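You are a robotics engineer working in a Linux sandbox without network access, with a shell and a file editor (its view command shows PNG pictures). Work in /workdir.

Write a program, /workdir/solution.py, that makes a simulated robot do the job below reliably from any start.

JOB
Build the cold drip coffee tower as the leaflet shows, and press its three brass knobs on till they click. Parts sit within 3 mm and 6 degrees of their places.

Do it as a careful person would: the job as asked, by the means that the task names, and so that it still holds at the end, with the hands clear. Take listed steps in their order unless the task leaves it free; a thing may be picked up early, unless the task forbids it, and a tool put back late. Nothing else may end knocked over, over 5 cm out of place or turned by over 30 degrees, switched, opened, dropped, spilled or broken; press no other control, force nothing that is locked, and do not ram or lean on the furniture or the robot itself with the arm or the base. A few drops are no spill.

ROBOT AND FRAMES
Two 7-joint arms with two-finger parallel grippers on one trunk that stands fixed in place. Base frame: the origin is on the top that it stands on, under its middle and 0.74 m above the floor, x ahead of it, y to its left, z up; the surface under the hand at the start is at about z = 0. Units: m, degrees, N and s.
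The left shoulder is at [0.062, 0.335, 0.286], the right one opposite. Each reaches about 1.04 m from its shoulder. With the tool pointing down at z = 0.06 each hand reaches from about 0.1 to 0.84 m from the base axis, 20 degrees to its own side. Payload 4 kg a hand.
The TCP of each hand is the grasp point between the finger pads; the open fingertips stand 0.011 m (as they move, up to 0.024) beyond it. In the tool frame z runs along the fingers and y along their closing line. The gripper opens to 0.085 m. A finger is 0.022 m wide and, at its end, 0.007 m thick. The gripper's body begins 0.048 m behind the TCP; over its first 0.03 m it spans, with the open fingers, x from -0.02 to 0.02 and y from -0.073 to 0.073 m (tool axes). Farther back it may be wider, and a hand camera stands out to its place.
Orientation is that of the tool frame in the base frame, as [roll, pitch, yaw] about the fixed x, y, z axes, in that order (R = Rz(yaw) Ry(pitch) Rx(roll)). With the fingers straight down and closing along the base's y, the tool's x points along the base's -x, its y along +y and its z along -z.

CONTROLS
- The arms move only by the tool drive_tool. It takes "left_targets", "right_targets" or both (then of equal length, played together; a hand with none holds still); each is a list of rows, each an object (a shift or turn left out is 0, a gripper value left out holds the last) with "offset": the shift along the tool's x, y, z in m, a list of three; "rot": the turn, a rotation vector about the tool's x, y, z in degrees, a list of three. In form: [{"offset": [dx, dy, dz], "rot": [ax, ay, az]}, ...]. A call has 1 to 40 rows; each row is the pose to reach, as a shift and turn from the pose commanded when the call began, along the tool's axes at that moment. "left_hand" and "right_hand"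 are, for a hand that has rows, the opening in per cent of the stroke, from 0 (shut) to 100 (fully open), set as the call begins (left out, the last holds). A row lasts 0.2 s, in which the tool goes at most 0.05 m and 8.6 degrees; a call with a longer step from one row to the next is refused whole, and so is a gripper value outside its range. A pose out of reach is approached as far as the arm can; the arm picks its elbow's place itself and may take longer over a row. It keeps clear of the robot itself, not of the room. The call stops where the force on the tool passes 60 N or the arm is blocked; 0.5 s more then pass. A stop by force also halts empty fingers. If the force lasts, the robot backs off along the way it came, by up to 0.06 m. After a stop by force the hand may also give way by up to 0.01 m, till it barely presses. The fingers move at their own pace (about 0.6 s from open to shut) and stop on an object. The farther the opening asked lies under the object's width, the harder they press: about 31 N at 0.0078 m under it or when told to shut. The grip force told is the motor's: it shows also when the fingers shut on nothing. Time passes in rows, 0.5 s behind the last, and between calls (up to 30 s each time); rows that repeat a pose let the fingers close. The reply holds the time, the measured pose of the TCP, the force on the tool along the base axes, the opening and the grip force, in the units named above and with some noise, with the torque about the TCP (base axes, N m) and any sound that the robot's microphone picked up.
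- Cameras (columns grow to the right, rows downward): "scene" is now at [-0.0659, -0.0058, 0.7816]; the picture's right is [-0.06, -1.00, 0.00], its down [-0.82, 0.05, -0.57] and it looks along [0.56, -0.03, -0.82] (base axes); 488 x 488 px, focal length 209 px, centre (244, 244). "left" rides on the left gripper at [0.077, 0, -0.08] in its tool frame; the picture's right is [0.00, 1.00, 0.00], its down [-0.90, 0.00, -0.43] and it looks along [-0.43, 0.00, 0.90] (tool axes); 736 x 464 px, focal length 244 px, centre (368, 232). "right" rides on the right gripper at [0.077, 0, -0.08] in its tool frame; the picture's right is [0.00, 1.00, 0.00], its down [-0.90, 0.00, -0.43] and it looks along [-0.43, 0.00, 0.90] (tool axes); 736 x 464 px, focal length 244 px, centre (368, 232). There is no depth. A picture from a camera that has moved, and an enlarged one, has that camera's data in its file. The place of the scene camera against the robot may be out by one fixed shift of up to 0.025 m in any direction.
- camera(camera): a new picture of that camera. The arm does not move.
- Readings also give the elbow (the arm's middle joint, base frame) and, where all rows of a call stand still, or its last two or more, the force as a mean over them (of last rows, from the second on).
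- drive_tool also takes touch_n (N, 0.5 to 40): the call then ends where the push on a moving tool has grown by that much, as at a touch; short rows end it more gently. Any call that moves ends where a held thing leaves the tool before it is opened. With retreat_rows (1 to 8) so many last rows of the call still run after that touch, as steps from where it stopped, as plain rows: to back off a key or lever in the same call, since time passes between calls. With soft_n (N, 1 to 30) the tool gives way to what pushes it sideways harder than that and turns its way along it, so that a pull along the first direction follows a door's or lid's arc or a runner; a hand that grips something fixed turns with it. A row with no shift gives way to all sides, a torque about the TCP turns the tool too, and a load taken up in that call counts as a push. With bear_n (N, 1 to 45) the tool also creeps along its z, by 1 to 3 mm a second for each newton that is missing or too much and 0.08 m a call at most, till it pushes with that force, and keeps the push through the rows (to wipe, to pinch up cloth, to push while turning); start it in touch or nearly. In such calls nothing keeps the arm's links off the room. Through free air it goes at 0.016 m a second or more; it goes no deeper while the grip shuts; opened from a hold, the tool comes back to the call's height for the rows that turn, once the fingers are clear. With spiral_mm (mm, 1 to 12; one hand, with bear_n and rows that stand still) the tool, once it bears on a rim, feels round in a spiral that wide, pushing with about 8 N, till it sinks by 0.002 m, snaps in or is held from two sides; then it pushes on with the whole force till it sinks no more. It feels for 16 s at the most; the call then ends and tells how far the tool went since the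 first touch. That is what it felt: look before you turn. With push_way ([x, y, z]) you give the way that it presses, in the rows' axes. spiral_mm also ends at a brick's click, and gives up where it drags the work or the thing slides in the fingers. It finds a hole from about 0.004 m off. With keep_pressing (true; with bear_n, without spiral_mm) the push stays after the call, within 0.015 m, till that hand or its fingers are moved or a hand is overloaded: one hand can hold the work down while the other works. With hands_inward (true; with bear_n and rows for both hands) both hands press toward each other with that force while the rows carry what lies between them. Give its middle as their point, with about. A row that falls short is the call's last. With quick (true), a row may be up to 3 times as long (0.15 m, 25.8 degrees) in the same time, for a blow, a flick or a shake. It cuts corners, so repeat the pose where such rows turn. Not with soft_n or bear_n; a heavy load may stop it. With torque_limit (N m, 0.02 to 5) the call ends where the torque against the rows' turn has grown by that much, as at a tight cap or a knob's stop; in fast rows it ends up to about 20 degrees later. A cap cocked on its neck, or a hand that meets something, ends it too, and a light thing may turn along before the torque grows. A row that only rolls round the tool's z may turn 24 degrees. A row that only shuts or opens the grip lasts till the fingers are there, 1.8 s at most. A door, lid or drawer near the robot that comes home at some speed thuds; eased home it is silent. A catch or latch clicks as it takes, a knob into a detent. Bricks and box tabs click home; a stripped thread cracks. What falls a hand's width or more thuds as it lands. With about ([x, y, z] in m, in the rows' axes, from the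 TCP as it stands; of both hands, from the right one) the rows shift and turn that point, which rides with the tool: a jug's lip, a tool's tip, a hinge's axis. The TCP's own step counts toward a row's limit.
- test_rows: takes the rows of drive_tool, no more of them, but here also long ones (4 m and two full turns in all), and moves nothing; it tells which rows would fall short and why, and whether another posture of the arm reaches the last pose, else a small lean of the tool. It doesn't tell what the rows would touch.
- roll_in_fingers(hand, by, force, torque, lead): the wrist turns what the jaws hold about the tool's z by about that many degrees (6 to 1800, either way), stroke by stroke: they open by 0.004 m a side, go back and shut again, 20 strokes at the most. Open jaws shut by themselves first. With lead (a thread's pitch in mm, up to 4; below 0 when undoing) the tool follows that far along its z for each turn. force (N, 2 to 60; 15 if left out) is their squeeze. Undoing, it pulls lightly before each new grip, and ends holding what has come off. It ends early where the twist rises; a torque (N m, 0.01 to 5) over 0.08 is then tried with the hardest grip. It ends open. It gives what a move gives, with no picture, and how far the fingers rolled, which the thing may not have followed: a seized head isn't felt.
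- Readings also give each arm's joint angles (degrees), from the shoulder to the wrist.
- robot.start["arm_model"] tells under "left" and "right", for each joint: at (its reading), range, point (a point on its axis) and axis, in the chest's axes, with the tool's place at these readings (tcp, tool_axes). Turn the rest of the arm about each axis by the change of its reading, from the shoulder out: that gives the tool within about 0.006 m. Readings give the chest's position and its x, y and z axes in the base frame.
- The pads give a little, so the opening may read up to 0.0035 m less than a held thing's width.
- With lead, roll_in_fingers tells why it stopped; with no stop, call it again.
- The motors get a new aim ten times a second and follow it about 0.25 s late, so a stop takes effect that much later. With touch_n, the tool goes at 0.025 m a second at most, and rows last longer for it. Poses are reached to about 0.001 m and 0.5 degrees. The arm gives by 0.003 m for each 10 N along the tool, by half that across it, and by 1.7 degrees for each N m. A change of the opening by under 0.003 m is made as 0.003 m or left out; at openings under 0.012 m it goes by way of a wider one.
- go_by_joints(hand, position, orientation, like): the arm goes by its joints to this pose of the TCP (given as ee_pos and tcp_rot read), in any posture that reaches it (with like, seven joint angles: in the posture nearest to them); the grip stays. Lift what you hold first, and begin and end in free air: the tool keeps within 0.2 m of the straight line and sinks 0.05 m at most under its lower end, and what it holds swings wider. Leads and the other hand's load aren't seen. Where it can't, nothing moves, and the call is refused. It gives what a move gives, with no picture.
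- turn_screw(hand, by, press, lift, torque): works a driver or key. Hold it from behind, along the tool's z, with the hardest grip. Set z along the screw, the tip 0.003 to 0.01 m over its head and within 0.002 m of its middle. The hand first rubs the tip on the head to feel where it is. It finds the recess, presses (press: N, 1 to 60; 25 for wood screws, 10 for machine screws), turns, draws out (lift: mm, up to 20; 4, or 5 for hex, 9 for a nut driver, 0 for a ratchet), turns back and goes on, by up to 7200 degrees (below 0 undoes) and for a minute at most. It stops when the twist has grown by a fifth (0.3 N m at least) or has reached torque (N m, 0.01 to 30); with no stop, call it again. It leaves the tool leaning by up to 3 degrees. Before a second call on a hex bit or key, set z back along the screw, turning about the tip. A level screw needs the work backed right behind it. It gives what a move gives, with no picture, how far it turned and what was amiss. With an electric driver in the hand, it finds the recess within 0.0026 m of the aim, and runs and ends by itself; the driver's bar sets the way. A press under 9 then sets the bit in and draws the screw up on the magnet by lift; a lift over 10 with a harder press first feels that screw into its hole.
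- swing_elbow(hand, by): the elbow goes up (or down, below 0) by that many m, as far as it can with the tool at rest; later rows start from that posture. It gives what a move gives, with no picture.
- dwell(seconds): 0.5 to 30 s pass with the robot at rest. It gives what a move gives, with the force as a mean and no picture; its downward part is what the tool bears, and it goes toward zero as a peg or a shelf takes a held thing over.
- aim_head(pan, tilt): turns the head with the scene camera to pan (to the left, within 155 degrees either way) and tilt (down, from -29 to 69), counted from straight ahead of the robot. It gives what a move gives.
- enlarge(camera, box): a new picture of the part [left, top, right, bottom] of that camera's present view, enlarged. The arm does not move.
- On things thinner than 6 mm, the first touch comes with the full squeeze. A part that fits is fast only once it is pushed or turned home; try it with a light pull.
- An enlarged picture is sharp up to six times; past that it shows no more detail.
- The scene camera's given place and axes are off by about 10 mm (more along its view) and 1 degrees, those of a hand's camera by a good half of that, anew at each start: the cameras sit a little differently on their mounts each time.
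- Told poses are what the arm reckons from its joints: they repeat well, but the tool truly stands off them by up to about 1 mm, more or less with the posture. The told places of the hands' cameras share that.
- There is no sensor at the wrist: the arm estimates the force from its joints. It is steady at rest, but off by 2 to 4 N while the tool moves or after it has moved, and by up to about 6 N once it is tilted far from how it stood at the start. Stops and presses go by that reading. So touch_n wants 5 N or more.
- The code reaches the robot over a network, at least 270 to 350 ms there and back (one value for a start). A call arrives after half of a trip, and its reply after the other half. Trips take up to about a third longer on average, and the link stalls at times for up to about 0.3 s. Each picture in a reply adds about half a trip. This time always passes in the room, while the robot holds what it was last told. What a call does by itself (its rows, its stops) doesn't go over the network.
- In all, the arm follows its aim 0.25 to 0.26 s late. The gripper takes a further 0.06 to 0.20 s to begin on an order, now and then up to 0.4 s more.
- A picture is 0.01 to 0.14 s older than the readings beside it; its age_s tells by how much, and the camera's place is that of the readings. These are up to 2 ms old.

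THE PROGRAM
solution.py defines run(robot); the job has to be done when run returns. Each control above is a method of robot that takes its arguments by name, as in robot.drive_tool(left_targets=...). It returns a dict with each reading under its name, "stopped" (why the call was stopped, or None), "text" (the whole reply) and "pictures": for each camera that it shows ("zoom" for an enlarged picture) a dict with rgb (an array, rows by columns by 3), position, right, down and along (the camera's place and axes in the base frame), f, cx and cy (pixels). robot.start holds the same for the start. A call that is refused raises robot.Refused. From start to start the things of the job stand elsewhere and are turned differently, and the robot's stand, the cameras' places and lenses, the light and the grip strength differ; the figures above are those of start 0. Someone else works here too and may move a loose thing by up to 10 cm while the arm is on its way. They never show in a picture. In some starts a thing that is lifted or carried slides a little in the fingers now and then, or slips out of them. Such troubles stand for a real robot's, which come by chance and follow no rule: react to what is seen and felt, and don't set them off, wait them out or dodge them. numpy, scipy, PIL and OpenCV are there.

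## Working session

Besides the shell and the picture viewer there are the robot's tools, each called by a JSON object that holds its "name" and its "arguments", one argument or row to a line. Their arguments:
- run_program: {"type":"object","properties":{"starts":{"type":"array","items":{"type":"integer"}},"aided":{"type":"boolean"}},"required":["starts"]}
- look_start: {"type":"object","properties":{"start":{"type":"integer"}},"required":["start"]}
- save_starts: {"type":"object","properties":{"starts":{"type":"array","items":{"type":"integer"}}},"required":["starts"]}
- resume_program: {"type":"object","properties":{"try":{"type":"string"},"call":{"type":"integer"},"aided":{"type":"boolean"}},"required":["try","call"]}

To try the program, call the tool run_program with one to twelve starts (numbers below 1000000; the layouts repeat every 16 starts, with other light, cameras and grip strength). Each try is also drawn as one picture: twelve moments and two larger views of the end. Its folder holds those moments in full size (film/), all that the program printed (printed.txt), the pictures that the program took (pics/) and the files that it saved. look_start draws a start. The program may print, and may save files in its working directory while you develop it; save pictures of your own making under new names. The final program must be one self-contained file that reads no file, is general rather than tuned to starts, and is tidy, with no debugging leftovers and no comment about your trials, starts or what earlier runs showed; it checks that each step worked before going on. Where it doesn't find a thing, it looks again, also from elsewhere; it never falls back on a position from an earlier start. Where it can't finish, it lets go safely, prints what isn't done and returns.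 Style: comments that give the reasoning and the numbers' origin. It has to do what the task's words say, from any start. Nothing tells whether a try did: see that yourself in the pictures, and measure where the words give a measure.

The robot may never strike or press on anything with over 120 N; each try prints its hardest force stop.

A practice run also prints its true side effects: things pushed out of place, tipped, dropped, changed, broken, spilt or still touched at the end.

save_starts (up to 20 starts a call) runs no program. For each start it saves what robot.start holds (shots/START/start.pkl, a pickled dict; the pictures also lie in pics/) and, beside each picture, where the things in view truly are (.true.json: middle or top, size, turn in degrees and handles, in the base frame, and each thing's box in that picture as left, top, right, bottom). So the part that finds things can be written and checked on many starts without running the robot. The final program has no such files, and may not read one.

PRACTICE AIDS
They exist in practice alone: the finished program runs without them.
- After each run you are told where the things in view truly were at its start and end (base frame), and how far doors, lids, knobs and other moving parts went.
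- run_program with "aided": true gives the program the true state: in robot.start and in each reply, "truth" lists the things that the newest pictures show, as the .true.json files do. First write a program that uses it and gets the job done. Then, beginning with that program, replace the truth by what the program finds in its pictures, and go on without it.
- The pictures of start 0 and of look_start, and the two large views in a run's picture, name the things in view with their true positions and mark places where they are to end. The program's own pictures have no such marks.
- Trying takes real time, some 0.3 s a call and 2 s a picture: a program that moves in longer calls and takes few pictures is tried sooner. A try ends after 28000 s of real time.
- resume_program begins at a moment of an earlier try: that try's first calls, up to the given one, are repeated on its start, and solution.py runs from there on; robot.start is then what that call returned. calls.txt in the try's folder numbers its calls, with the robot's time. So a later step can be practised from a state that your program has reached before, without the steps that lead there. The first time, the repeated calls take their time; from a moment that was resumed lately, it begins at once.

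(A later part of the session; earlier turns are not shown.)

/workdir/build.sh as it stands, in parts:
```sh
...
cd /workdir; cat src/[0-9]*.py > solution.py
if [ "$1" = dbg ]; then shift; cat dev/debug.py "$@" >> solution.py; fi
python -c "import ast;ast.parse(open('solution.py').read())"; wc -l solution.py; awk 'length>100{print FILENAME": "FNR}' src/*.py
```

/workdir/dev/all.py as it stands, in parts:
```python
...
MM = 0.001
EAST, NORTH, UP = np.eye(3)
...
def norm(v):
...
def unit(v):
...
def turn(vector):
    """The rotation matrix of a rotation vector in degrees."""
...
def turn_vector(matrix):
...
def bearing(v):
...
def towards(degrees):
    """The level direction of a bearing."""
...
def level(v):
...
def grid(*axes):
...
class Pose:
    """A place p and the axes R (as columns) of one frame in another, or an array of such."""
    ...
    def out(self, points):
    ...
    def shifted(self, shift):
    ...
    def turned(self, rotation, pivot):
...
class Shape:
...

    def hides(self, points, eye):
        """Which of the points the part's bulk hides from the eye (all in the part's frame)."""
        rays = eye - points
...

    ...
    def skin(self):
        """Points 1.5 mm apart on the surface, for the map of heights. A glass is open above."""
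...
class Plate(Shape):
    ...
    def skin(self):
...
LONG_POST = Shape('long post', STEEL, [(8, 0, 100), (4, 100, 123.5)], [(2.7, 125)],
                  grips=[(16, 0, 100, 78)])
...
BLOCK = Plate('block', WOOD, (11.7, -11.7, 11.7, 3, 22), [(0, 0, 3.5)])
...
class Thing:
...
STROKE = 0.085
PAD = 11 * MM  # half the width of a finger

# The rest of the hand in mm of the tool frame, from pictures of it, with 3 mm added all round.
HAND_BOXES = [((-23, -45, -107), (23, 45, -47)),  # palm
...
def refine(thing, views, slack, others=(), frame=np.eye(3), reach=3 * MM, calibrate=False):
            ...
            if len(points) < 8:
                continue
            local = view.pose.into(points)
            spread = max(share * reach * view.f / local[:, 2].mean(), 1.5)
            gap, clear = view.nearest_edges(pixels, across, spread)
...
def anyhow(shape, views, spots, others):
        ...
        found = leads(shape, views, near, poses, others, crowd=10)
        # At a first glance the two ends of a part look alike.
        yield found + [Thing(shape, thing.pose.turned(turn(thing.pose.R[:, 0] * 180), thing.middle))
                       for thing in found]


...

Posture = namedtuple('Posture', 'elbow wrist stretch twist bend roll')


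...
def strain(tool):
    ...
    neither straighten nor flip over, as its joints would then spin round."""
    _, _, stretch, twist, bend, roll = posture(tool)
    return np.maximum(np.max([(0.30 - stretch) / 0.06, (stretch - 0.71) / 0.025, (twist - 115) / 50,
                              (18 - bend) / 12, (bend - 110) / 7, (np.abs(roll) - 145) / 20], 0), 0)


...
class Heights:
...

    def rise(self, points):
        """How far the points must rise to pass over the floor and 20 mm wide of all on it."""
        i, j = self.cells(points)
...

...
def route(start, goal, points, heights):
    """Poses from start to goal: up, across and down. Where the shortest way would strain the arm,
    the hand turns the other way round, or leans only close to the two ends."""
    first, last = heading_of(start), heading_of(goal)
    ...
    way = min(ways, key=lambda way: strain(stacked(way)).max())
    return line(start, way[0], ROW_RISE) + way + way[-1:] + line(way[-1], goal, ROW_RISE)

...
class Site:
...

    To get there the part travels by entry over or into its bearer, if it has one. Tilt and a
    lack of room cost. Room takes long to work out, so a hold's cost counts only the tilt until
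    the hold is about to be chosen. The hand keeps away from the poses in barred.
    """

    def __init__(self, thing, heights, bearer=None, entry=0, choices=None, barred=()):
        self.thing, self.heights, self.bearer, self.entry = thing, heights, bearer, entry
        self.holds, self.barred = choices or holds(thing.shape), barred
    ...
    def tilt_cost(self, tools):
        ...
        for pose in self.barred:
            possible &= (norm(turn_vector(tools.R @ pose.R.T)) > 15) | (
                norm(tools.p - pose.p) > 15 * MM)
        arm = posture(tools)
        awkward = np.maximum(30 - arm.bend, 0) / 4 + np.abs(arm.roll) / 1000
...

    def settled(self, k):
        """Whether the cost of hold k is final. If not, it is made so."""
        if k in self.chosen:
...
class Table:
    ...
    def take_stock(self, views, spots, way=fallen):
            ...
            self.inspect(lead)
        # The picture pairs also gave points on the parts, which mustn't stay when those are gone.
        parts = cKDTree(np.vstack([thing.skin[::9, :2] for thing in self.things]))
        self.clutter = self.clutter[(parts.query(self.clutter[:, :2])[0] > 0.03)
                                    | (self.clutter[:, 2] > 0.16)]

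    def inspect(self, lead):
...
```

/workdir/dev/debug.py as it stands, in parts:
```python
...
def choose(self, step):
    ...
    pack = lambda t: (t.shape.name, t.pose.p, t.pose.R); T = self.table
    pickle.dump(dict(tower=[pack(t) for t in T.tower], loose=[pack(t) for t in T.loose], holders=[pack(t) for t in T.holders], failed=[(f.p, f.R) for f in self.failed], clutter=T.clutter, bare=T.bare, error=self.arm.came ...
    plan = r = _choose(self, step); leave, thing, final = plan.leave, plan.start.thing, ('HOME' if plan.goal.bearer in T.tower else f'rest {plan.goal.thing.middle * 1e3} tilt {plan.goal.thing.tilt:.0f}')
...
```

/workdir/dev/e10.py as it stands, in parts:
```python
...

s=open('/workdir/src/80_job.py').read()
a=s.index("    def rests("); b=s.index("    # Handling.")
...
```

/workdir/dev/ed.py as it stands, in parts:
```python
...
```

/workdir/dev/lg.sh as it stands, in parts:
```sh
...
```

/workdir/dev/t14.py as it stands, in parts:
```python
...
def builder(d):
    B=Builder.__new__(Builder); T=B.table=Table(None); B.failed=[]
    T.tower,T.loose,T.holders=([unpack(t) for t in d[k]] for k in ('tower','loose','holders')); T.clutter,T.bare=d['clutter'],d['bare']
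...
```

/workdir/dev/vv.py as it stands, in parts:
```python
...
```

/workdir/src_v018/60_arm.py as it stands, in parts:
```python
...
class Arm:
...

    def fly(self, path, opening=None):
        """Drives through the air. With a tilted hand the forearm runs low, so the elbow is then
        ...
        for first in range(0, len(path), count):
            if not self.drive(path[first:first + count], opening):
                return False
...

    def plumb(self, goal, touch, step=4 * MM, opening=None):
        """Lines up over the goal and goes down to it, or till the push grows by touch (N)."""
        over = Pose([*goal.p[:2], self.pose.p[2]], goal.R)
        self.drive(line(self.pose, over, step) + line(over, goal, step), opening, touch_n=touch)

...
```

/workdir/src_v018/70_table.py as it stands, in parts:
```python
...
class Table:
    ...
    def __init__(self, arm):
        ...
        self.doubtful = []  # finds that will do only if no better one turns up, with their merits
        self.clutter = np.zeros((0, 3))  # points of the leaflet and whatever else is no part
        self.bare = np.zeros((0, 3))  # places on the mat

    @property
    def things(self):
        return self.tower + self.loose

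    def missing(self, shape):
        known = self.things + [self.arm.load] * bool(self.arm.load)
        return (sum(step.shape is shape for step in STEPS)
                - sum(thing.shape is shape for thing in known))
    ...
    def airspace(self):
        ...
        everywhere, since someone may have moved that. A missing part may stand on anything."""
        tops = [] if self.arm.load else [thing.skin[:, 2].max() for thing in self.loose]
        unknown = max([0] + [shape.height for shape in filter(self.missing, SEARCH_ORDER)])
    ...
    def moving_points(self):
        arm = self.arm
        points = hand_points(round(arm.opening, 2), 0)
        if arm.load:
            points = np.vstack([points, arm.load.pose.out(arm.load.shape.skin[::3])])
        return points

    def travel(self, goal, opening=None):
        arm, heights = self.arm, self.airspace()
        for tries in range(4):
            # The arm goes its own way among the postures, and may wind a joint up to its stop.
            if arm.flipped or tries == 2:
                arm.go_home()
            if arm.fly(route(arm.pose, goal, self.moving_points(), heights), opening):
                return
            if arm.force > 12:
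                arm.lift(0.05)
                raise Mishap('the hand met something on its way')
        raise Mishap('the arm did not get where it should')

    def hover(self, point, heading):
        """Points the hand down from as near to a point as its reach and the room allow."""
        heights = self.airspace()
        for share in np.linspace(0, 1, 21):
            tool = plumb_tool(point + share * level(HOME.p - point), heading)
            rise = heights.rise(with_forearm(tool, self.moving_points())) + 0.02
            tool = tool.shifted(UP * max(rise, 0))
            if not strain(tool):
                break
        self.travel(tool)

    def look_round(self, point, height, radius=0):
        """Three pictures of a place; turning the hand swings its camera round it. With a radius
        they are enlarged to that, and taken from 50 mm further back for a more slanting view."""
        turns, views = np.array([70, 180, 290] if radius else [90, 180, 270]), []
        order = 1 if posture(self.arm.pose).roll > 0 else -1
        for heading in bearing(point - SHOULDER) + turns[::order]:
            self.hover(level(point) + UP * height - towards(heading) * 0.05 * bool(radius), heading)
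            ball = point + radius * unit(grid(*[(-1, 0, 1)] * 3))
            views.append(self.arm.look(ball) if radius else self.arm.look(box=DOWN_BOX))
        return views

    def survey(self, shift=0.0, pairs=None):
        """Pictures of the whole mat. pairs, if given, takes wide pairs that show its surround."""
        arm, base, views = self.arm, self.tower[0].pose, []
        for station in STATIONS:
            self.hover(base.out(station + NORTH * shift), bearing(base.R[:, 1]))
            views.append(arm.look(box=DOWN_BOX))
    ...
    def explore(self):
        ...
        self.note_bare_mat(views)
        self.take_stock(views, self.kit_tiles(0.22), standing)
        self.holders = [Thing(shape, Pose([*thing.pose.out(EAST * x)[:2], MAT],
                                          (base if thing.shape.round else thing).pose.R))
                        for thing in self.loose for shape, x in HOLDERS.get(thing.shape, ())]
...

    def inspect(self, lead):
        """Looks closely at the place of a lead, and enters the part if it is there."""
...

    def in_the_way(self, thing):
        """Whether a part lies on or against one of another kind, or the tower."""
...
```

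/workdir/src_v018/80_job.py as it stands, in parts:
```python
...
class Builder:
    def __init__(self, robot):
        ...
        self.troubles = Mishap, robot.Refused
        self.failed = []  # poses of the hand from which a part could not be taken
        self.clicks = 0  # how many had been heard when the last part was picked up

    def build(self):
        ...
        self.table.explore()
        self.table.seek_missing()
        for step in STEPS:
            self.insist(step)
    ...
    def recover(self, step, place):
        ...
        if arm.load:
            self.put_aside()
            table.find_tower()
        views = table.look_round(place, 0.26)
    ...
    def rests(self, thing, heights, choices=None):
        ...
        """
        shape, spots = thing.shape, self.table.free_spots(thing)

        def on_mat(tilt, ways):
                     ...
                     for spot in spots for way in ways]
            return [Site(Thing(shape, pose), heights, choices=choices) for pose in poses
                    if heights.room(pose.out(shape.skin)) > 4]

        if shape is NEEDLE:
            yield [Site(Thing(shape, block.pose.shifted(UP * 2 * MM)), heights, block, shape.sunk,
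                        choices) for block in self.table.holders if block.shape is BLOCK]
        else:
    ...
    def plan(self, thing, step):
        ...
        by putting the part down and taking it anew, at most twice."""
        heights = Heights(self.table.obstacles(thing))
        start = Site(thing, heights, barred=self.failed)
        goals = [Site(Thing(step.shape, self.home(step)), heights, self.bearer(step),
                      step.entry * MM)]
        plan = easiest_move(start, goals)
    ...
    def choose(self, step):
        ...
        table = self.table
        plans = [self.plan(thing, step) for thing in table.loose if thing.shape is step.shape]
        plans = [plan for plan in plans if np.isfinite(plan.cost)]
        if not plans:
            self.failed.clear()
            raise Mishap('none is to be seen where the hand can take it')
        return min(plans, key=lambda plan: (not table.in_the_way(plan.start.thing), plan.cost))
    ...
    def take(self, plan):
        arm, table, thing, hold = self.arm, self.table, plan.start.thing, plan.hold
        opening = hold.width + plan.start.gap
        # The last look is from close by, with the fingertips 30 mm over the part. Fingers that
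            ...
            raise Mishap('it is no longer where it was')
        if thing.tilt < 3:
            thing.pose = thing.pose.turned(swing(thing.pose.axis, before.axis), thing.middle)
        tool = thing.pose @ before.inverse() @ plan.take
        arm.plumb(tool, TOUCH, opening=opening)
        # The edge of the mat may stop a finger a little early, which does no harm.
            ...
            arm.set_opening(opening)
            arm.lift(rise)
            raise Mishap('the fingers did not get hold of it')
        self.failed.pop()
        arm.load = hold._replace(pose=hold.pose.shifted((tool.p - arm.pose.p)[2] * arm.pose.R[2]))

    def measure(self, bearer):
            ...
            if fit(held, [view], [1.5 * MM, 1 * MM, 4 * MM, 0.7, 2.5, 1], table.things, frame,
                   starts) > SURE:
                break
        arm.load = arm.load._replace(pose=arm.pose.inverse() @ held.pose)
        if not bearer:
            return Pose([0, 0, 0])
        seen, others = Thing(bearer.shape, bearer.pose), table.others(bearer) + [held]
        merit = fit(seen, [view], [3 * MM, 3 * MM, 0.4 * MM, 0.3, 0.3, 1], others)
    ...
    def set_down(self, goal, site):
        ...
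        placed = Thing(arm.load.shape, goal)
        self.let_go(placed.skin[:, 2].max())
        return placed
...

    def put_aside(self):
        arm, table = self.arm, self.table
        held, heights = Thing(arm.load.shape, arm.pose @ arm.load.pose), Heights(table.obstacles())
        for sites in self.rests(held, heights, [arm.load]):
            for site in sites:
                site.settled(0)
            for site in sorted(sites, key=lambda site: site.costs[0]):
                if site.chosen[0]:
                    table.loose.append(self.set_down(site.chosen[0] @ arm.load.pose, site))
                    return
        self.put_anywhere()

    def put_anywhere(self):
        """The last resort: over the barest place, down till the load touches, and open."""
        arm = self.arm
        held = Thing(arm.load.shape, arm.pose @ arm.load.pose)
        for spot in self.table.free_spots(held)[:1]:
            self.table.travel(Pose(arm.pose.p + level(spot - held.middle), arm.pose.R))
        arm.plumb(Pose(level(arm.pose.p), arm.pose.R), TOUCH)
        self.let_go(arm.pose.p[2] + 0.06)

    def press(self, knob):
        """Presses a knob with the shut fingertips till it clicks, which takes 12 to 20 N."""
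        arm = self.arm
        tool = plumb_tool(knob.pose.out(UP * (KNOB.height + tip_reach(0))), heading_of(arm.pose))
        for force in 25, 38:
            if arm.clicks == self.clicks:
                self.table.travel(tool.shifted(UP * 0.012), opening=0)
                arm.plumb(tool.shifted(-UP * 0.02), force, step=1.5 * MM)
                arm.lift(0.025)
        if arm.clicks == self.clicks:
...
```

```bash
cd /workdir; W=220 dev/lg.sh 018_start68 601 655 all | grep -v "^ 0\." | head -40; W=220 dev/lg.sh 018_start77 726 738 all; cd dev; OMP_NUM_THREADS=1 python vv.py 018_start68 64 65 66 67 77 90; cp ../pics/sf.png ../pics/a.png;  OMP_NUM_THREADS=1 python - <<'E'
from lib import *
ims=[label(cv2.resize(loadv(r,n).rgb,(552,348),interpolation=cv2.INTER_AREA),f'{r} {n}') for r,n in [('018_start77',81),('018_start77',88),('018_start81',108),('018_start81',71),('018_start81',72),('018_start81',73)]]
save('/workdir/pics/b.png',ims,3)
E
```

```text
[ 601.7] #233 drive 20 {} -> [347.4 2.1 200.4] F [0.7, -1.7, -1.8] w 0.0 q [ 19 31 -46 96 24 64 82] ez 0.65 
[ 601.7] SEARCH knob [71, 72, 73] 5.1s 
[ 601.7] FIT65 [71, 72, 73] 0.68 moved [0. 0. 0.] knob [392.3 -22. 18.1] tilt 92.6 err [14.3 92. 0.1] true tilt 0
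[ 601.7] ===== knob 13
[ 601.7] PLAN knob [392.3 -22. 18.1] tilt 92.6 err [14.3 92. 0.1] true tilt 0 cost 44.30 hold 11.8 w 19 pitch 90 rest [554.7 53.1 17. ] tilt 90 take tilt 11 head -124 leave tilt 0 head -127 3.9s
[ 616.8] #235 drive 21 {} -> [402.2 -12.7 103.9] F [-5.4, -11.0, 41.8] w 0.0 q [ 34 42 -14 88 10 61 4] ez 0.6 
[ 618.4] #236 drive 4 {} -> [400.2 -13.3 131.8] F [-0.4, -2.0, -2.8] w 0.0 q [ 34 40 -15 86 9 66 5] ez 0.61 
[ 619.6] #237 drive 2 {} -> [402.1 -12.7 154.5] F [1.3, -1.4, -2.6] w 0.0 q [ 34 38 -15 85 9 68 5] ez 0.62 
[ 619.6] PRINT knob: the hand met something on its way
[ 624.5] #238 drive 20 {} -> [402.1 -12.2 259.8] F [1.9, -0.4, -1.3] w 0.0 q [ 50 24 11 85 -4 72 -86] ez 0.67 
[ 629.3] #240 drive 17 {} -> [402.2 -12.3 259.6] F [0.1, -1.3, -1.5] w 0.0 q [37 24 -9 85 4 71 -3] ez 0.67 
[ 634.0] #242 drive 17 {} -> [402.2 -13.4 260. ] F [0.5, -0.3, -1.4] w 0.0 q [ 23 27 -30 84 14 72 79] ez 0.66 
[ 634.0] FIT66 [74, 75, 76] 0.82 moved [ 0.1 0.1 -0.5] bowl [426.6 84.4 45.9] tilt 0.1 err [-0.4 -0.6 -0.1] true tilt 0
[ 634.0] FIT67 [74, 75, 76] 0.81 moved [-0. 0.2 -0.4] lid [448.5 189.7 22.7] tilt 0.9 err [-0.5 -0.3 0.7] true tilt 0
[ 634.0] FIT68 [74, 75, 76] 0.78 moved [ 1.1 3.1 -0.2] needle [406.6 -0.8 45.9] tilt 2.9 err [-0.4 1.2 0.9] true tilt 5
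[ 634.0] FIT69 [74, 75, 76] 0.83 moved [ 0.1 -0. -0. ] knob [ 377.8 -114. 18.6] tilt 0.8 err [-0.2 0. 0.6] true tilt 0
[ 634.0] FIT70 [74, 75, 76] 0.68 moved [ 0.7 0.2 -0.2] knob [393. -21.8 17.9] tilt 91.7 err [15. 92.2 -0.1] true tilt 0
[ 634.0] ===== knob 13
[ 634.0] PLAN knob [393. -21.8 17.9] tilt 91.7 err [15. 92.2 -0.1] true tilt 0 cost 43.44 hold 11.8 w 19 pitch 90 rest [554.7 53.1 17. ] tilt 90 take tilt 2 head -124 leave tilt 0 head -127 4.4s
[ 643.8] #244 drive 18 {} -> [397.7 -15.6 81.4] F [-0.5, -0.4, -0.5] w 0.0 q [ 36 37 -9 100 5 43 9] ez 0.62 
[ 643.8] FIT71 [77] 0.53 moved [-0.8 -1. 0. ] knob [392.2 -22.8 17.9] tilt 90.4 err [14.2 91.2 -0.1] true tilt 0
[ 647.6] #246 drive 12 {'touch_n': 8, 'right_hand': 32.9} -> [396.3 -16.8 39.1] F [0.0, -1.4, -0.6] w 27.9 q [ 38 42 -7 102 7 37 8] ez 0.6 
[ 649.0] #247 drive 2 {'right_hand': 0.0} -> [396.6 -16.9 39.4] F [-0.6, -0.9, -0.2] w 24.4 q [ 38 42 -7 102 8 37 8] ez 0.6 
[ 650.2] #248 drive 2 {'right_hand': 32.9} -> [396.5 -16.9 39.4] F [-0.3, -0.9, -0.6] w 27.9 q [ 38 42 -7 102 8 37 8] ez 0.6 
[ 651.6] #249 drive 3 {} -> [396.4 -17.1 82.5] F [1.0, -0.6, -2.5] w 27.9 q [ 37 37 -8 101 7 43 8] ez 0.62 
[ 651.6] PRINT knob: the fingers did not get hold of it
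[ 726.5] #262 drive 2 {} -> [ 407.1 -131.2 300.3] F [1.1, 0.0, -2.6] w 0.0 q [ 19 14 -14 92 3 74 2] ez 0.69 
[ 726.5] ===== knob 13
[ 726.5] PLAN knob [386.6 6.9 18.6] tilt 0.6 err [ 0.6 -0.1 0.6] true tilt 0 cost 5.97 hold 1.4 w 18 pitch 0 HOME take tilt 1 head -110 leave tilt 0 head -145 7.0s
[ 737.7] #263 drive 16 {} -> [387.6 9.1 81.4] F [0.2, -0.1, -0.4] w 0.0 q [ 34 39 -18 98 17 45 9] ez 0.61 
[ 737.7] FIT64 [81] 0.00 moved [0. 0. 0.] knob [386.6 6.9 18.6] tilt 0.6 err [ 0.6 -0.1 0.6] true tilt 0
[ 737.7] PRINT knob: it is no longer where it was
```

View /workdir/pics/a.png

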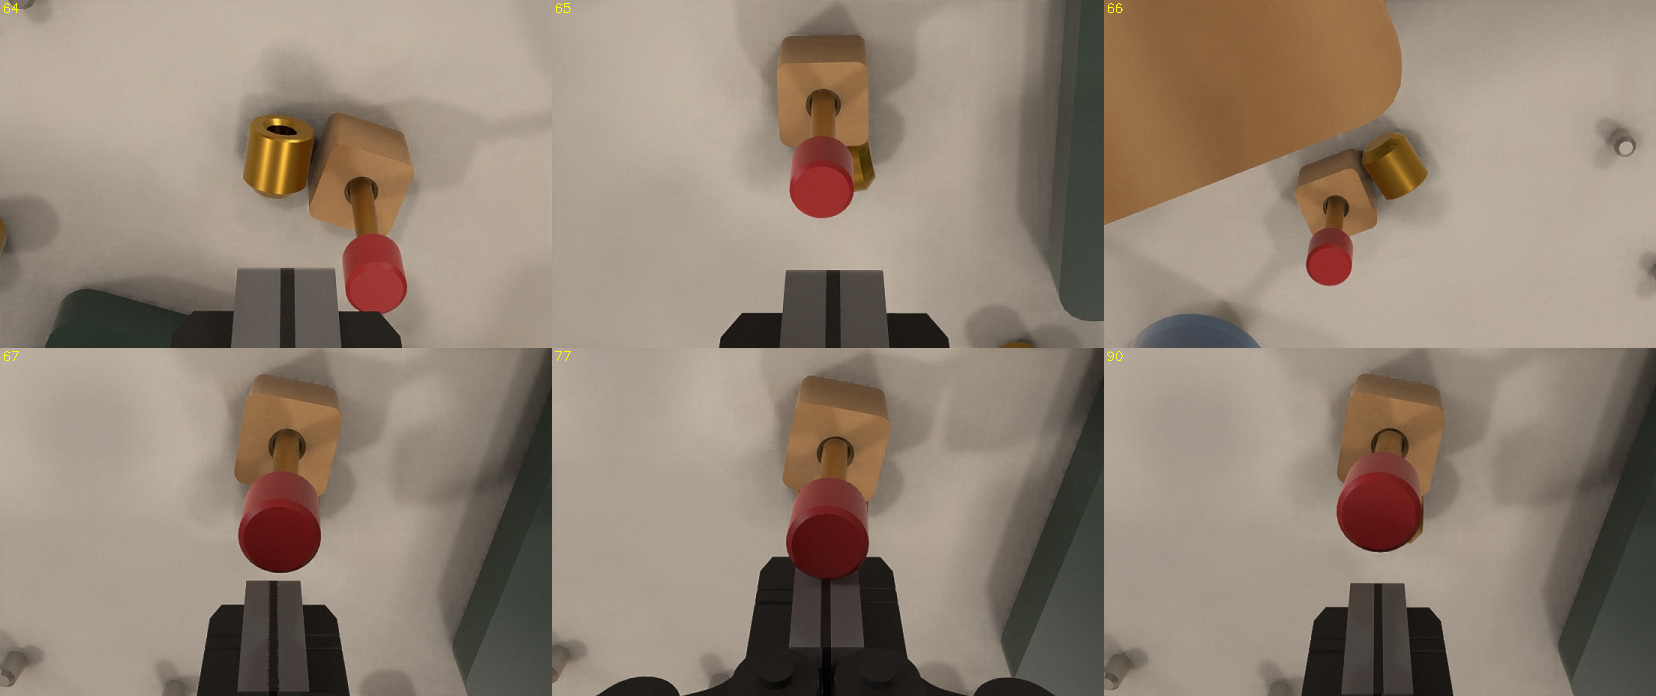

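View /workdir/pics/b.png

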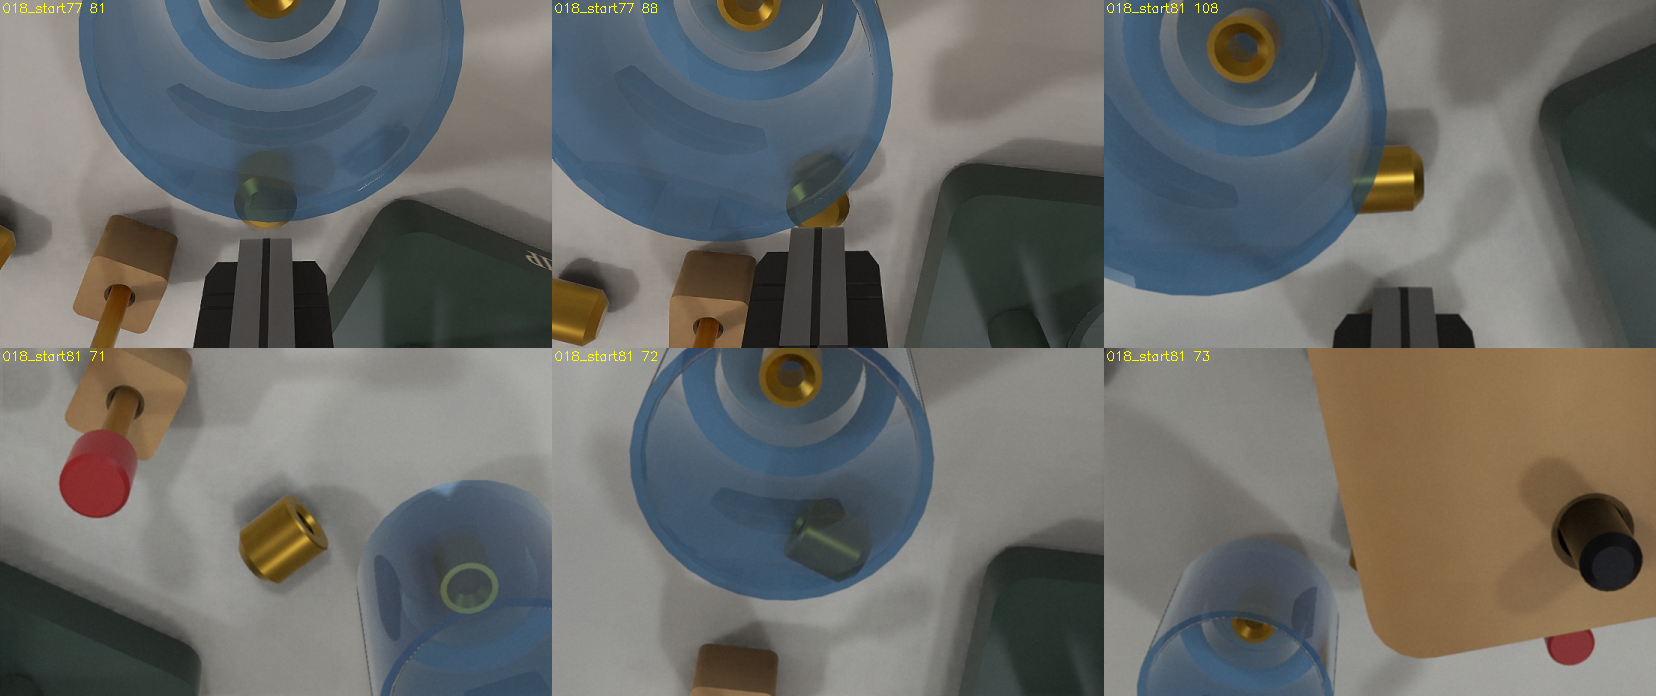

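```bash
cd /workdir/dev; cat > t33.py <<'E'
import glob,pickle,collections,numpy as np
R=collections.defaultdict(list)
for run in sorted(glob.glob('/workdir/runs/01[4-8]_*')):
    for f in sorted(glob.glob(run+'/v/fit*.pkl')):
        d=pickle.load(open(f,'rb')); s=np.round(np.array(d['slack'],float),5).tolist()
        kind={0.0015:'held',0.002:'home',0.01:'tower'}.get(s[0]) or ('bearer' if s[2]==0.0004 else 'nudged%d'%min(len(d['views']),2))
        R[kind,d['thing'][0]].append((round(float(d['merit']),2),run.split('/')[-1].replace('_start',':'),int(f[-7:-4])))
for k in sorted(R):
    if k[0] in('held','bearer','home'):
        v=sorted(R[k]); print(k,len(v),'med',v[len(v)//2][0],' '.join(f'{m}@{r}#{n}' for m,r,n in v[:5]))
E
python t33.py
```

```text
('bearer', 'base') 202 med 0.9 0.24@017:70#15 0.64@015:49#19 0.72@018:65#46 0.73@014:38#3 0.73@018:79#33
('bearer', 'block') 5 med 0.67 0.48@017:72#92 0.52@017:72#94 0.67@017:69#97 0.84@018:78#86 0.89@018:68#104
('bearer', 'bowl') 50 med 0.82 0.7@014:38#68 0.71@017:71#89 0.73@014:40#67 0.76@014:36#69 0.76@014:41#63
('bearer', 'cup') 41 med 0.86 0.17@015:51#65 0.21@015:51#74 0.21@015:51#83 0.24@015:51#56 0.65@014:38#28
('bearer', 'shelf') 321 med 0.82 0.0@018:65#88 0.18@017:72#54 0.31@017:69#31 0.57@015:49#52 0.59@014:40#23
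('held', 'beaker') 40 med 0.79 0.62@017:72#10 0.69@014:40#2 0.69@018:80#8 0.72@017:69#2 0.72@018:74#2
('held', 'bowl') 27 med 0.74 0.68@014:40#58 0.69@015:44#75 0.69@017:72#80 0.7@017:71#77 0.7@018:81#110
('held', 'cup') 41 med 0.76 0.41@015:51#38 0.49@015:51#37 0.6@015:51#34 0.63@018:79#58 0.68@015:18#25
('held', 'knob') 125 med 0.76 0.3@015:24#103 0.31@015:24#88 0.31@015:24#91 0.32@015:24#100 0.34@015:24#82
('held', 'lid') 25 med 0.78 0.69@015:18#92 0.71@017:69#105 0.73@018:65#113 0.76@014:36#68 0.76@014:40#66
('held', 'long post') 132 med 0.75 0.42@018:75#53 0.42@018:75#62 0.46@018:75#52 0.49@018:75#59 0.51@018:75#55
('held', 'needle') 33 med 0.75 0.63@017:69#96 0.66@014:38#63 0.67@014:41#62 0.67@017:72#91 0.67@018:68#103
('held', 'shelf') 74 med 0.83 0.5@017:73#18 0.58@015:44#24 0.7@017:71#48 0.73@018:76#18 0.75@018:74#18
('held', 'short post') 117 med 0.72 0.53@017:71#42 0.61@015:18#38 0.63@014:38#31 0.63@018:74#30 0.64@014:40#30
('held', 'sieve') 52 med 0.81 0.67@015:48#34 0.73@015:51#52 0.75@014:36#27 0.75@015:51#49 0.76@015:44#36
('home', 'beaker') 42 med 0.9 0.19@015:46#2 0.22@017:72#2 0.23@015:43#2 0.8@017:72#12 0.82@014:40#4
('home', 'bowl') 31 med 0.87 0.0@014:39#58 0.0@017:67#82 0.31@015:47#76 0.34@015:42#70 0.79@015:18#86
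('home', 'cup') 44 med 0.87 0.21@015:24#22 0.24@015:51#26 0.26@017:71#22 0.27@015:18#22 0.29@015:46#28
('home', 'knob') 119 med 0.86 0.0@015:18#62 0.0@015:43#53 0.0@015:43#67 0.0@015:43#73 0.0@015:46#67
('home', 'lid') 28 med 0.86 0.0@017:64#88 0.0@017:66#86 0.0@017:73#95 0.74@014:38#69 0.77@014:40#68
('home', 'long post') 126 med 0.8 0.18@017:68#10 0.19@017:64#6 0.2@017:66#6 0.27@018:75#70 0.31@018:75#69
('home', 'needle') 31 med 0.81 0.0@017:69#92 0.0@017:71#81 0.0@017:72#84 0.21@015:42#77 0.7@017:69#103
('home', 'shelf') 82 med 0.85 0.0@015:49#48 0.0@017:67#59 0.0@017:68#48 0.0@017:73#50 0.08@015:44#20
('home', 'short post') 118 med 0.85 0.0@015:42#30 0.0@017:64#36 0.0@017:70#46 0.15@015:50#38 0.18@015:45#43
('home', 'sieve') 52 med 0.81 0.0@017:72#38 0.22@015:48#26 0.26@015:24#32 0.29@017:70#35 0.29@017:73#30
```

```bash
cd /workdir/dev; cat > t34.py <<'E'
import glob,re,numpy as np
for pat in ('014','017','018'):
  P=[]
  for f in glob.glob(f'/workdir/runs/{pat}_*/log.txt'):
    for m in re.finditer(r'-> \[ *([-\d.]+) +([-\d.]+) +([-\d.]+) *\]',open(f).read()): P.append(list(map(float,m.groups())))
  P=np.array(P); d=np.hypot(P[:,0]-62,P[:,1]-335); e=np.hypot(P[:,0],P[:,1])
  print(pat,np.sort(d)[[0,5,20,50]].round(),P[d.argmin()],np.sort(e)[[0,5,20,50]].round(),P[e.argmin()])
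E
python t34.py; grep -h "did not get where\|met something" ../runs/01[5-8]*/log.txt | wc -l;  grep -l "did not get where\|met something" ../runs/01[5-8]*/log.txt
```

```text
014 [228. 267. 279. 366.] [215.9 167.3  88. ] [147. 208. 233. 253.] [125.8  75.3  47.3]
017 [228. 246. 274. 283.] [141.5 121.4 199.3] [105. 148. 190. 238.] [ 84.2  63.  200.3]
018 [172. 178. 189. 237.] [196.7 228.4 200.1] [143. 151. 172. 210.] [140.  -28.1 340.5]
23
../runs/015_start47/log.txt
../runs/015_start48/log.txt
../runs/017_start68/log.txt
../runs/018_start68/log.txt
../runs/018_start81/log.txt
```

```bash
cd /workdir/dev; cat > e1.py <<'E'
from ed import sub
# --- hand
sub('30','''PAD = 11 * MM  # half the width of a finger
''','''PAD = 11 * MM  # half the width of a finger
EYE = np.array([0.077, 0, -0.08])  # the camera, in the tool frame
''')
# --- search
sub('45','''        # At a first glance the two ends of a part look alike.
        yield found + [Thing(shape, thing.pose.turned(turn(thing.pose.R[:, 0] * 180), thing.middle))
                       for thing in found]
''','''        # At a first glance only a part's main drum counts, and its two ends look alike.
        flip = Pose(UP * 2 * shape.patch[:, 2].mean(), turn(EAST * 180))
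        yield found + [Thing(shape, thing.pose @ flip) for thing in found]
''')
# --- planning
sub('50','''
Posture = namedtuple(''','''# The scene camera's mast and the left arm's foot, as x, y and how near the wrist may come.
COLUMNS = (0, 0, 0.11), (0.062, 0.335, 0.16)

Posture = namedtuple(''')
sub('50','''    _, _, stretch, twist, bend, roll = posture(tool)
    return np.maximum(np.max([(0.30 - stretch) / 0.06, (stretch - 0.71) / 0.025, (twist - 115) / 50,
                              (18 - bend) / 12, (bend - 110) / 7, (np.abs(roll) - 145) / 20], 0), 0)
''','''    _, wrist, stretch, twist, bend, roll = posture(tool)
    limits = [(0.30 - stretch) / 0.06, (stretch - 0.71) / 0.025, (twist - 115) / 50,
              (18 - bend) / 12, (bend - 110) / 7, (np.abs(roll) - 145) / 20]
    limits += [(room - norm(wrist[..., :2] - place)) / 0.05 for *place, room in COLUMNS]
    return np.maximum(np.max(limits, 0), 0)
''')
sub('50','''    def rise(self, points):
''','''    def in_sight(self, thing, tool):
        """Whether the hand's camera sees the top of a thing, with 4 mm to spare."""
        top = level(thing.middle) + UP * thing.top
        return self.room(np.linspace(top, tool.out(EYE), 80)) > 2

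    def rise(self, points):
''')
sub('50','''    """Poses from start to goal: up, across and down. Where the shortest way would strain the arm,
    the hand turns the other way round, or leans only close to the two ends."""''','''    """Two lists of poses from start to goal: up and across, and down. Where the shortest way would
    strain the arm, the hand turns the other way round, or leans only close to the two ends."""''')
sub('50','''line(start, way[0], ROW_RISE) + way + way[-1:] + line(way[-1], goal, ROW_RISE)''','''line(start, way[0], ROW_RISE) + way, line(way[-1], goal, ROW_RISE)''')
sub('50','''    To get there the part travels by entry over or into its bearer, if it has one. Tilt and a
    lack of room cost. Room takes long to work out, so a hold's cost counts only the tilt until
    the hold is about to be chosen. The hand keeps away from the poses in barred.
    """

    def __init__(self, thing, heights, bearer=None, entry=0, choices=None, barred=()):
''','''    To get there the part travels by entry over or into its bearer, if it has one. Tilt, a lack
    of room and a blocked view cost. Room takes long to work out, so a hold's cost counts only the
    tilt until the hold is about to be chosen. The hand keeps away from the poses in barred.
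    """

    def __init__(self, thing, heights, barred, bearer=None, entry=0, choices=None):
''')
sub('50','''            possible &= (norm(turn_vector(tools.R @ pose.R.T)) > 15) | (
                norm(tools.p - pose.p) > 15 * MM)
''','''            turned = norm(turn_vector(tools.R @ pose.R.T))
            possible &= (turned > 15) | (norm(level(tools.p - pose.p)) > 15 * MM)
''')
sub('50','''    def settled(self, k):
''','''    def lookout(self, tool):
        """Where the hand has its last look: with the fingertips 30 mm over the part."""
        return tool.shifted(UP * (self.thing.top + 0.03 - tool.out(UP * tip_reach(0))[2]))

    def blind(self, tool):
        return not self.bearer and not self.heights.in_sight(self.thing, self.lookout(tool))

    def settled(self, k):
''')
sub('50','''                continue
            # A sample''','''                continue
            least += 5 * self.blind(tool)
            # A sample''')
# --- kit
sub('20','''    def hides(self, points, eye):
        """Edges are too faint''','''    @property
    def top(self):
        return self.pose.out(self.shape.rims[0])[:, 2].max()

    def hides(self, points, eye):
        """Edges are too faint''')
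# --- arm
sub('60','''    def fly(self, path, opening=None):''','''    def fly(self, path):''')
sub('60','''path[first:first + count], opening):''','''path[first:first + count]):''')
# --- table
sub('70','''        self.clutter = np.zeros((0, 3))  #''','''        self.barred = []  # poses that the hand could not reach, or take a part from
        self.clutter = np.zeros((0, 3))  #''')
sub('70','''[thing.skin[:, 2].max() for thing in self.loose]''','''[thing.top for thing in self.loose]''')
a=open('/workdir/src/70_table.py').read()
old=a[a.index('    def travel('):a.index('    def survey(')]
sub('70',old,'''    def travel(self, goal, opening=None):
        """The fingers take a new opening straight over the goal, where there is room for it."""
        arm, heights = self.arm, self.airspace()
        for tries in range(4):
            # The arm goes its own way among the postures, and may wind a joint up to its stop.
            if arm.flipped or tries == 2:
                arm.go_home()
            across, down = route(arm.pose, goal, self.moving_points(), heights)
            if arm.fly(across):
                if opening is not None:
                    arm.set_opening(opening)
                if arm.is_at(goal, 2 * MM) or arm.fly(down):
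                    return
            if arm.force > 12:
                arm.lift(0.05)
                break
        self.barred.append(goal)
        raise Mishap('the hand did not get where it should')

    def hovering(self, point, heading, heights):
        """The tool pointing down from as near to a point as its reach and the room allow."""
        for share in np.linspace(0, 1, 21):
            tool = plumb_tool(point + share * level(HOME.p - point), heading)
            rise = heights.rise(with_forearm(tool, self.moving_points())) + 0.02
            tool = tool.shifted(UP * max(rise, 0))
            if not strain(tool):
                break
        return tool

    def hover(self, point, heading):
        self.travel(self.hovering(point, heading, self.airspace()))

    def circuit(self, point, turns, back=0.0):
        """Poses that show a point from several sides, as turning the hand swings its camera round.
        The one that takes the least turning comes first."""
        heights, order = self.airspace(), 1 if posture(self.arm.pose).roll > 0 else -1
        return [self.hovering(point - towards(heading) * back, heading, heights)
                for heading in bearing(point - SHOULDER) + np.array(turns)[::order]]

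    def look_round(self, point, height):
        """Three pictures of the surroundings of a place."""
        views = []
        for tool in self.circuit(level(point) + UP * height, (90, 180, 270)):
            self.travel(tool)
            views.append(self.arm.look(box=DOWN_BOX))
        return views

    def look_closely(self, thing):
        """Three slanting, enlarged pictures of a thing, if may be from sides where it is free."""
        tools = self.circuit(level(thing.middle) + UP * 0.2, range(60, 301, 20), back=0.05)
        heights = Heights(self.obstacles(thing))
        free = [tool for tool in tools if heights.in_sight(thing, tool)]
        tools = free if len(free) > 2 else tools
        radius, views = norm(thing.skin - thing.middle).max() + 0.015, []
        for tool in tools[0], tools[len(tools) // 2], tools[-1]:
            self.travel(tool)
            views.append(self.arm.look(thing.middle + radius * unit(grid(*[(-1, 0, 1)] * 3))))
        return views

''')
sub('70','''        self.take_stock(views, self.kit_tiles(0.22), standing)
''','''        self.take_stock(views, self.kit_tiles(0.22), standing)
        self.seek(SEARCH_ORDER)
''')
a=open('/workdir/src/70_table.py').read()
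old=a[a.index('    def inspect('):a.index('    def in_the_way(')]
sub('70',old,'''    def inspect(self, thing):
        """Looks closely at the place of a lead, and enters the part if it is there."""
        shape, views = thing.shape, self.look_closely(thing)
        spots = tiles(thing.middle, 0 if shape.round else TILE)
        guesses = ranked(search(shape, views, spots, self.things, anyhow)) + [thing]
        # A post's long edges fit just as well a little further along it.
        starts = [guess.pose.shifted(guess.pose.axis * by * MM) for guess in guesses
                  for by in (0, -4, 4, -8, 8)]
        merit = fit(thing, views, NUDGED, self.things, starts=starts)
        merit *= right_colour(thing, views, self.things)
        if merit > CERTAIN:
            self.loose.append(thing)
        elif merit > SURE:
            self.doubtful.append((merit, thing))

    def seek(self, shapes):
        """Surveys anew, each time from other places, while a part of these kinds is missing."""
        for shift in 0.04, -0.06:
            if any(map(self.missing, shapes)):
                self.take_stock(self.survey(shift), self.kit_tiles(0.28))
        for thing in filter(self.may_be, ranked(self.doubtful)):
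            if thing.shape in shapes and not self.stock(thing.shape):
                self.loose.append(thing)
        self.doubtful = []

''')
sub('70','''    def missing(self, shape):''','''    def stock(self, shape):
        return [thing for thing in self.loose if thing.shape is shape]

    def missing(self, shape):''')
# --- job
sub('80','''        self.failed = []  # poses of the hand from which a part could not be taken
''','')
sub('80','''        self.table.seek_missing()
        for step''','''        for step''')
sub('80','''        table.seek_missing()
''','''        # A part of another kind can wait; it may well lie under the one that is needed now.
        table.seek([step.shape])
''')
sub('80','''        shape, spots = thing.shape, self.table.free_spots(thing)
''','''        table, shape, spots = self.table, thing.shape, self.table.free_spots(thing)
''')
sub('80','''            return [Site(Thing(shape, pose), heights, choices=choices) for pose in poses
                    if heights.room''','''            return [Site(Thing(shape, pose), heights, table.barred, choices=choices)
                    for pose in poses if heights.room''')
sub('80','''            yield [Site(Thing(shape, block.pose.shifted(UP * 2 * MM)), heights, block, shape.sunk,
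                        choices) for block in self.table.holders if block.shape is BLOCK]''','''            yield [Site(Thing(shape, block.pose.shifted(UP * 2 * MM)), heights, table.barred, block,
                        shape.sunk, choices) for block in table.holders if block.shape is BLOCK]''')
sub('80','''        heights = Heights(self.table.obstacles(thing))
        start = Site(thing, heights, barred=self.failed)
        goals = [Site(Thing(step.shape, self.home(step)), heights, self.bearer(step),
''','''        heights, barred = Heights(self.table.obstacles(thing)), self.table.barred
        start = Site(thing, heights, barred)
        goals = [Site(Thing(step.shape, self.home(step)), heights, barred, self.bearer(step),
''')
sub('80','''        plans = [self.plan(thing, step) for thing in table.loose if thing.shape is step.shape]
''','''        plans = [self.plan(thing, step) for thing in table.stock(step.shape)]
''')
sub('80','''            self.failed.clear()
''','''            # What is known of these parts is of no use, and may be wrong: begin afresh.
            table.loose = [thing for thing in table.loose if thing.shape is not step.shape]
            table.barred.clear()
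''')
a=open('/workdir/src/80_job.py').read()
old=a[a.index("        opening = hold.width + plan.start.gap"):a.index("        if thing.tilt < 3:")]
sub('80',old,'''        opening, lookout = hold.width + plan.start.gap, plan.start.lookout(plan.take)
        views = table.look_closely(thing) if plan.start.blind(plan.take) else None
        table.travel(lookout, opening)
        # From here on the part is either got hold of, or has to be found anew.
        before = thing.pose
        table.loose.remove(thing)
        table.barred.append(plan.take)
        if fit(thing, views or [arm.look(thing.skin)], NUDGED, table.things) < SURE:
            raise Mishap('it is no longer where it was')
''')
sub('80',"arm.plumb(tool, TOUCH, opening=opening)","arm.plumb(tool, TOUCH)")
sub('80',"            arm.lift(rise)\n","            arm.lift(lookout.p[2] - arm.pose.p[2])\n")
sub('80',"        self.failed.pop()\n","        table.barred.pop()\n")
sub('80','''                   starts) > SURE:
                break
''','''                   starts) > SURE:
                break
        else:
            if bearer:
                raise Mishap('it does not sit in the fingers as it should')
''')
sub('80',"placed.skin[:, 2].max()","placed.top")
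a=open('/workdir/src/80_job.py').read()
old=a[a.index("    def put_aside("):a.index("    def press(")]
sub('80',old,'''    def put_aside(self):
        """Sets the load down where it can be taken again."""
        arm, table = self.arm, self.table
        held, heights = Thing(arm.load.shape, arm.pose @ arm.load.pose), Heights(table.obstacles())
        for sites in self.rests(held, heights, [arm.load]):
            for site in sites:
                site.settled(0)
            for site in sorted(sites, key=lambda site: site.costs[0]):
                if site.chosen[0]:
                    table.loose.append(self.set_down(site.chosen[0] @ arm.load.pose, site))
                    return

    def hover_over_mat(self):
        held = Thing(self.arm.load.shape, self.arm.pose @ self.arm.load.pose)
        for spot in self.table.free_spots(held)[:1]:
            self.table.hover(spot, heading_of(self.arm.pose))

    def put_down_here(self):
        arm = self.arm
        arm.plumb(Pose(level(arm.pose.p), arm.pose.R), TOUCH)
        self.let_go(arm.pose.p[2] + 0.06)

    def free_hand(self):
        """If the load can't be put aside properly, it is lowered on to the mat till it touches."""
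        for action in self.put_aside, self.hover_over_mat, self.put_down_here:
            if self.arm.load:
                with suppress(*self.troubles):
                    action()

''')
sub('80','''            self.put_aside()
            table.find_tower()''','''            self.free_hand()
            table.find_tower()''')
sub('80','''        arm = self.arm
        for action in self.put_aside, self.put_anywhere:
            if arm.load:
                with suppress(*self.troubles):
                    action()
        with suppress(*self.troubles):
            self.table.travel(HOME)''','''        self.free_hand()
        with suppress(*self.troubles):
            self.table.travel(HOME)''')
sub('60','''    def plumb(self, goal, touch, step=4 * MM, opening=None):''','''    def plumb(self, goal, touch, step=4 * MM):''')
sub('60','''line(over, goal, step), opening, touch_n=touch)''','''line(over, goal, step), touch_n=touch)''')
sub('dev/debug.py',"for f in self.failed]","for f in T.barred]")
sub('dev/t14.py',"B.failed=[]","T.barred=[]")
E
python e1.py && cd .. && ./build.sh; grep -n "opening\b" src/60_arm.py; cat dev/mock.py | head -80
```

```text
1834 solution.py
19:        self.wide = View(robot.start['pictures']['right'], self.camera, self.pose, self.opening)
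28:        self.pose, self.opening = self.pose_in(reply, 'right'), reply['right_width']
32:        if self.load and (self.opening < self.load.width - 6 * MM
43:    def drive(self, path, opening=None, **options):
45:        if opening is not None:
46:            options['right_hand'] = 100 * min(opening / STROKE, 1)
84:    def set_opening(self, opening):
85:        self.stay(2, opening=opening)
113:        return View(reply['pictures']['zoom'], self.camera, self.pose, self.opening)
import lib
from t14 import *
import pickle
class Refused(Exception): pass
class Fake:
    Refused=Refused
    def __init__(s): s.start=pickle.load(open('/workdir/shots/1/start.pkl','rb')); s.pose=HOME; s.w=.085; s.grab=0; s.worst={}; s.n=0
    def reply(s):
        return {'right_ee_pos':s.pose.p,'right_tcp_rot':Rotation.from_matrix(s.pose.R).as_euler('xyz',degrees=True),'right_width':s.w,'right_elbow':posture(s.pose).elbow,'right_wrist_force':[0,0,0],'right_joint angles':[1]*7,'text':'heard: snap','stopped':None}
    def drive_tool(s,right_targets,right_hand=None,touch_n=None):
        p0=last=s.pose; s.n+=len(right_targets)
        for r in right_targets:
            s.pose=p0@Pose(r['offset'],turn(r['rot']))
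            assert norm(s.pose.p-last.p)<.05 and norm(turn_vector(s.pose.R.T@last.R))<8.6; last=s.pose
            a=posture(s.pose)
            for k in 'stretch','twist','bend','roll':
                v=float(getattr(a,k)); lo,hi=s.worst.get(k,(v,v)); s.worst[k]=round(min(lo,v),2),round(max(hi,v),2)
        if right_hand is not None: s.w=max(right_hand*.00085,s.grab if right_hand==0 else 0)
        return s.reply()
V=loadv('014_start34',10)
lib.fit=lambda *a,**k:1.
lib.Arm.look=lambda *a,**k:V
lib.Table.take_stock=lambda *a,**k:[]
for a in sys.argv[1:]:
    seed=list(map(int,a.split(','))); B,T,t,run,gap=scene(np.random.default_rng(seed),seed[1],seed[2])
    R=Fake(); B.arm=T.arm=Arm(R); B.arm.read(R.reply()); B.troubles=Mishap,Refused
    tk=Builder.take
    def take(plan): R.grab=plan.hold.width; tk(B,plan); R.grab=0
    B.take=take
    def lower(tool,entry): B.arm.plumb(tool,8); return True
    B.lower=lower
    B.insist(STEPS[seed[1]])
    if STEPS[seed[1]].shape is KNOB: B.clicks=B.arm.clicks; B.press(T.tower[-1])
    print(a,len(T.tower),R.n,R.worst,flush=True)
    if seed[3]==0 and seed[1]<16:
        plan=B.choose(STEPS[seed[1]+1]) if any(x.shape is STEPS[seed[1]+1].shape for x in T.loose) else None
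        if plan: B.take(plan); B.recover(STEPS[seed[1]+1],B.arm.pose.p) if False else (B.put_aside(),T.find_tower()); B.withdraw(); print('aside ok',B.arm.load)
```

```bash
cd /workdir/dev; cat > e2.py <<'E'
from ed import sub
sub('70','''        # The picture pairs also gave points on the parts, which mustn't stay when those are gone.
        parts = cKDTree(np.vstack([thing.skin[::9, :2] for thing in self.things]))
        self.clutter = self.clutter[(parts.query(self.clutter[:, :2])[0] > 0.03)
                                    | (self.clutter[:, 2] > 0.16)]
''','')
sub('70','''        self.seek(SEARCH_ORDER)
''','''        self.seek(SEARCH_ORDER)
        # The picture pairs also gave points on the parts, which mustn't stay when those are gone.
        parts = cKDTree(np.vstack([thing.skin[::9, :2] for thing in self.things]))
        self.clutter = self.clutter[(parts.query(self.clutter[:, :2])[0] > 0.03)
                                    | (self.clutter[:, 2] > 0.16)]
''')
sub('dev/mock.py',"B.put_aside()","B.free_hand()")
E
python e2.py; W=200 ./lg.sh 018_start75 0 420 | grep -A4 "SEARCH long post \[2[7-9]\|SEARCH long post \[30" | head -20
cat > t35.py <<'E'
from t14 import *
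import lib
run='018_start75'
st=sorted(glob.glob(f'/workdir/runs/{run}/v/state*.pkl'))
for f in sorted(glob.glob(f'/workdir/runs/{run}/v/fit*.pkl')):
    d=pickle.load(open(f,'rb'))
    if d['views']==[30,31,32]: k=int(f[-7:-4]); break
d=loadfit(run,k); O=d['O']; cam=d['V'][0].camera
wide=[loadv(run,n,cam) for n in (27,28,29)]
L=search(LONG_POST,wide,tiles(wide[0].tool.p,.17),O,fallen,3); print([(round(m,2),t.middle,t.pose.axis) for m,t in L])
for m,t in search(LONG_POST,d['V'],tiles(L[0][1].middle,0),O,anyhow): print('anyhow',m,t.middle,t.pose.axis)
T=Table(None); T.tower=O; T.look_closely=lambda t:d['V']; T.inspect(L[0][1]); print([(t.middle,t.pose.axis) for t in T.loose],T.doubtful, support(T.loose[0],d['V'],O))
E
OMP_NUM_THREADS=1 python t35.py & OMP_NUM_THREADS=1 python mock.py 1,11,90,0 1,15,86,0; wait
```

```text
[ 211.2] SEARCH long post [27, 28, 29] 24.7s 
 0.73 long post [ 562.3 -323.5 17.2] tilt 89.7 err [-0.7 -0.5 1.2] true tilt 90 
 0.41 long post [ 715.1 -373.5 33.1] tilt 87.9 err [152.1 -50.5 17.1] true tilt 90 
 0.40 long post [ 422.4 -208.6 61.2] tilt 21.8 err [-53.6 -77.6 -29.8] true tilt 0
[ 255.8] SEARCH long post [30, 31, 32] 19.0s 
 0.57 long post [ 564.2 -348.3 16.4] tilt 89.7 err [ 1.2 -25.3 0.4] true tilt 90
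[ 255.8] FIT16 [30, 31, 32] 0.57 moved [-0. 0. -0.] long post [ 564.2 -348.3 16.4] tilt 89.7 err [ 1.2 -25.3 0.4] true tilt 90
[ 295.5] SEARCH long post [33, 34, 35] 33.5s 
 0.37 long post [ 741. -393.8 48.6] tilt 90.1 err [178. -70.8 32.6] true tilt 90
1,11,90,0 13 206 {'stretch': (0.36, 0.64), 'twist': (0.0, 46.44), 'bend': (31.77, 98.03), 'roll': (-141.09, 54.57)}
1,15,86,0 17 218 {'stretch': (0.49, 0.67), 'twist': (0.0, 56.63), 'bend': (45.76, 104.89), 'roll': (-130.87, -2.87)}
aside ok None
[(np.float64(0.73), array([ 0.56, -0.32,  0.02]), array([-0.08,  1.  ,  0.01])), (np.float64(0.4), array([ 0.72, -0.37,  0.03]), array([ 0.71, -0.71,  0.04])), (np.float64(0.37), array([ 0.57, -0.16,  0.03]), array([0.72, 0.69, 0.09]))]
anyhow 0.7367205288821084 [ 0.56 -0.32  0.02] [-0.08  1.   -0.  ]
[(array([ 0.56, -0.32,  0.02]), array([-0.08,  1.  , -0.  ]))] [] 0.7383314430865385
```

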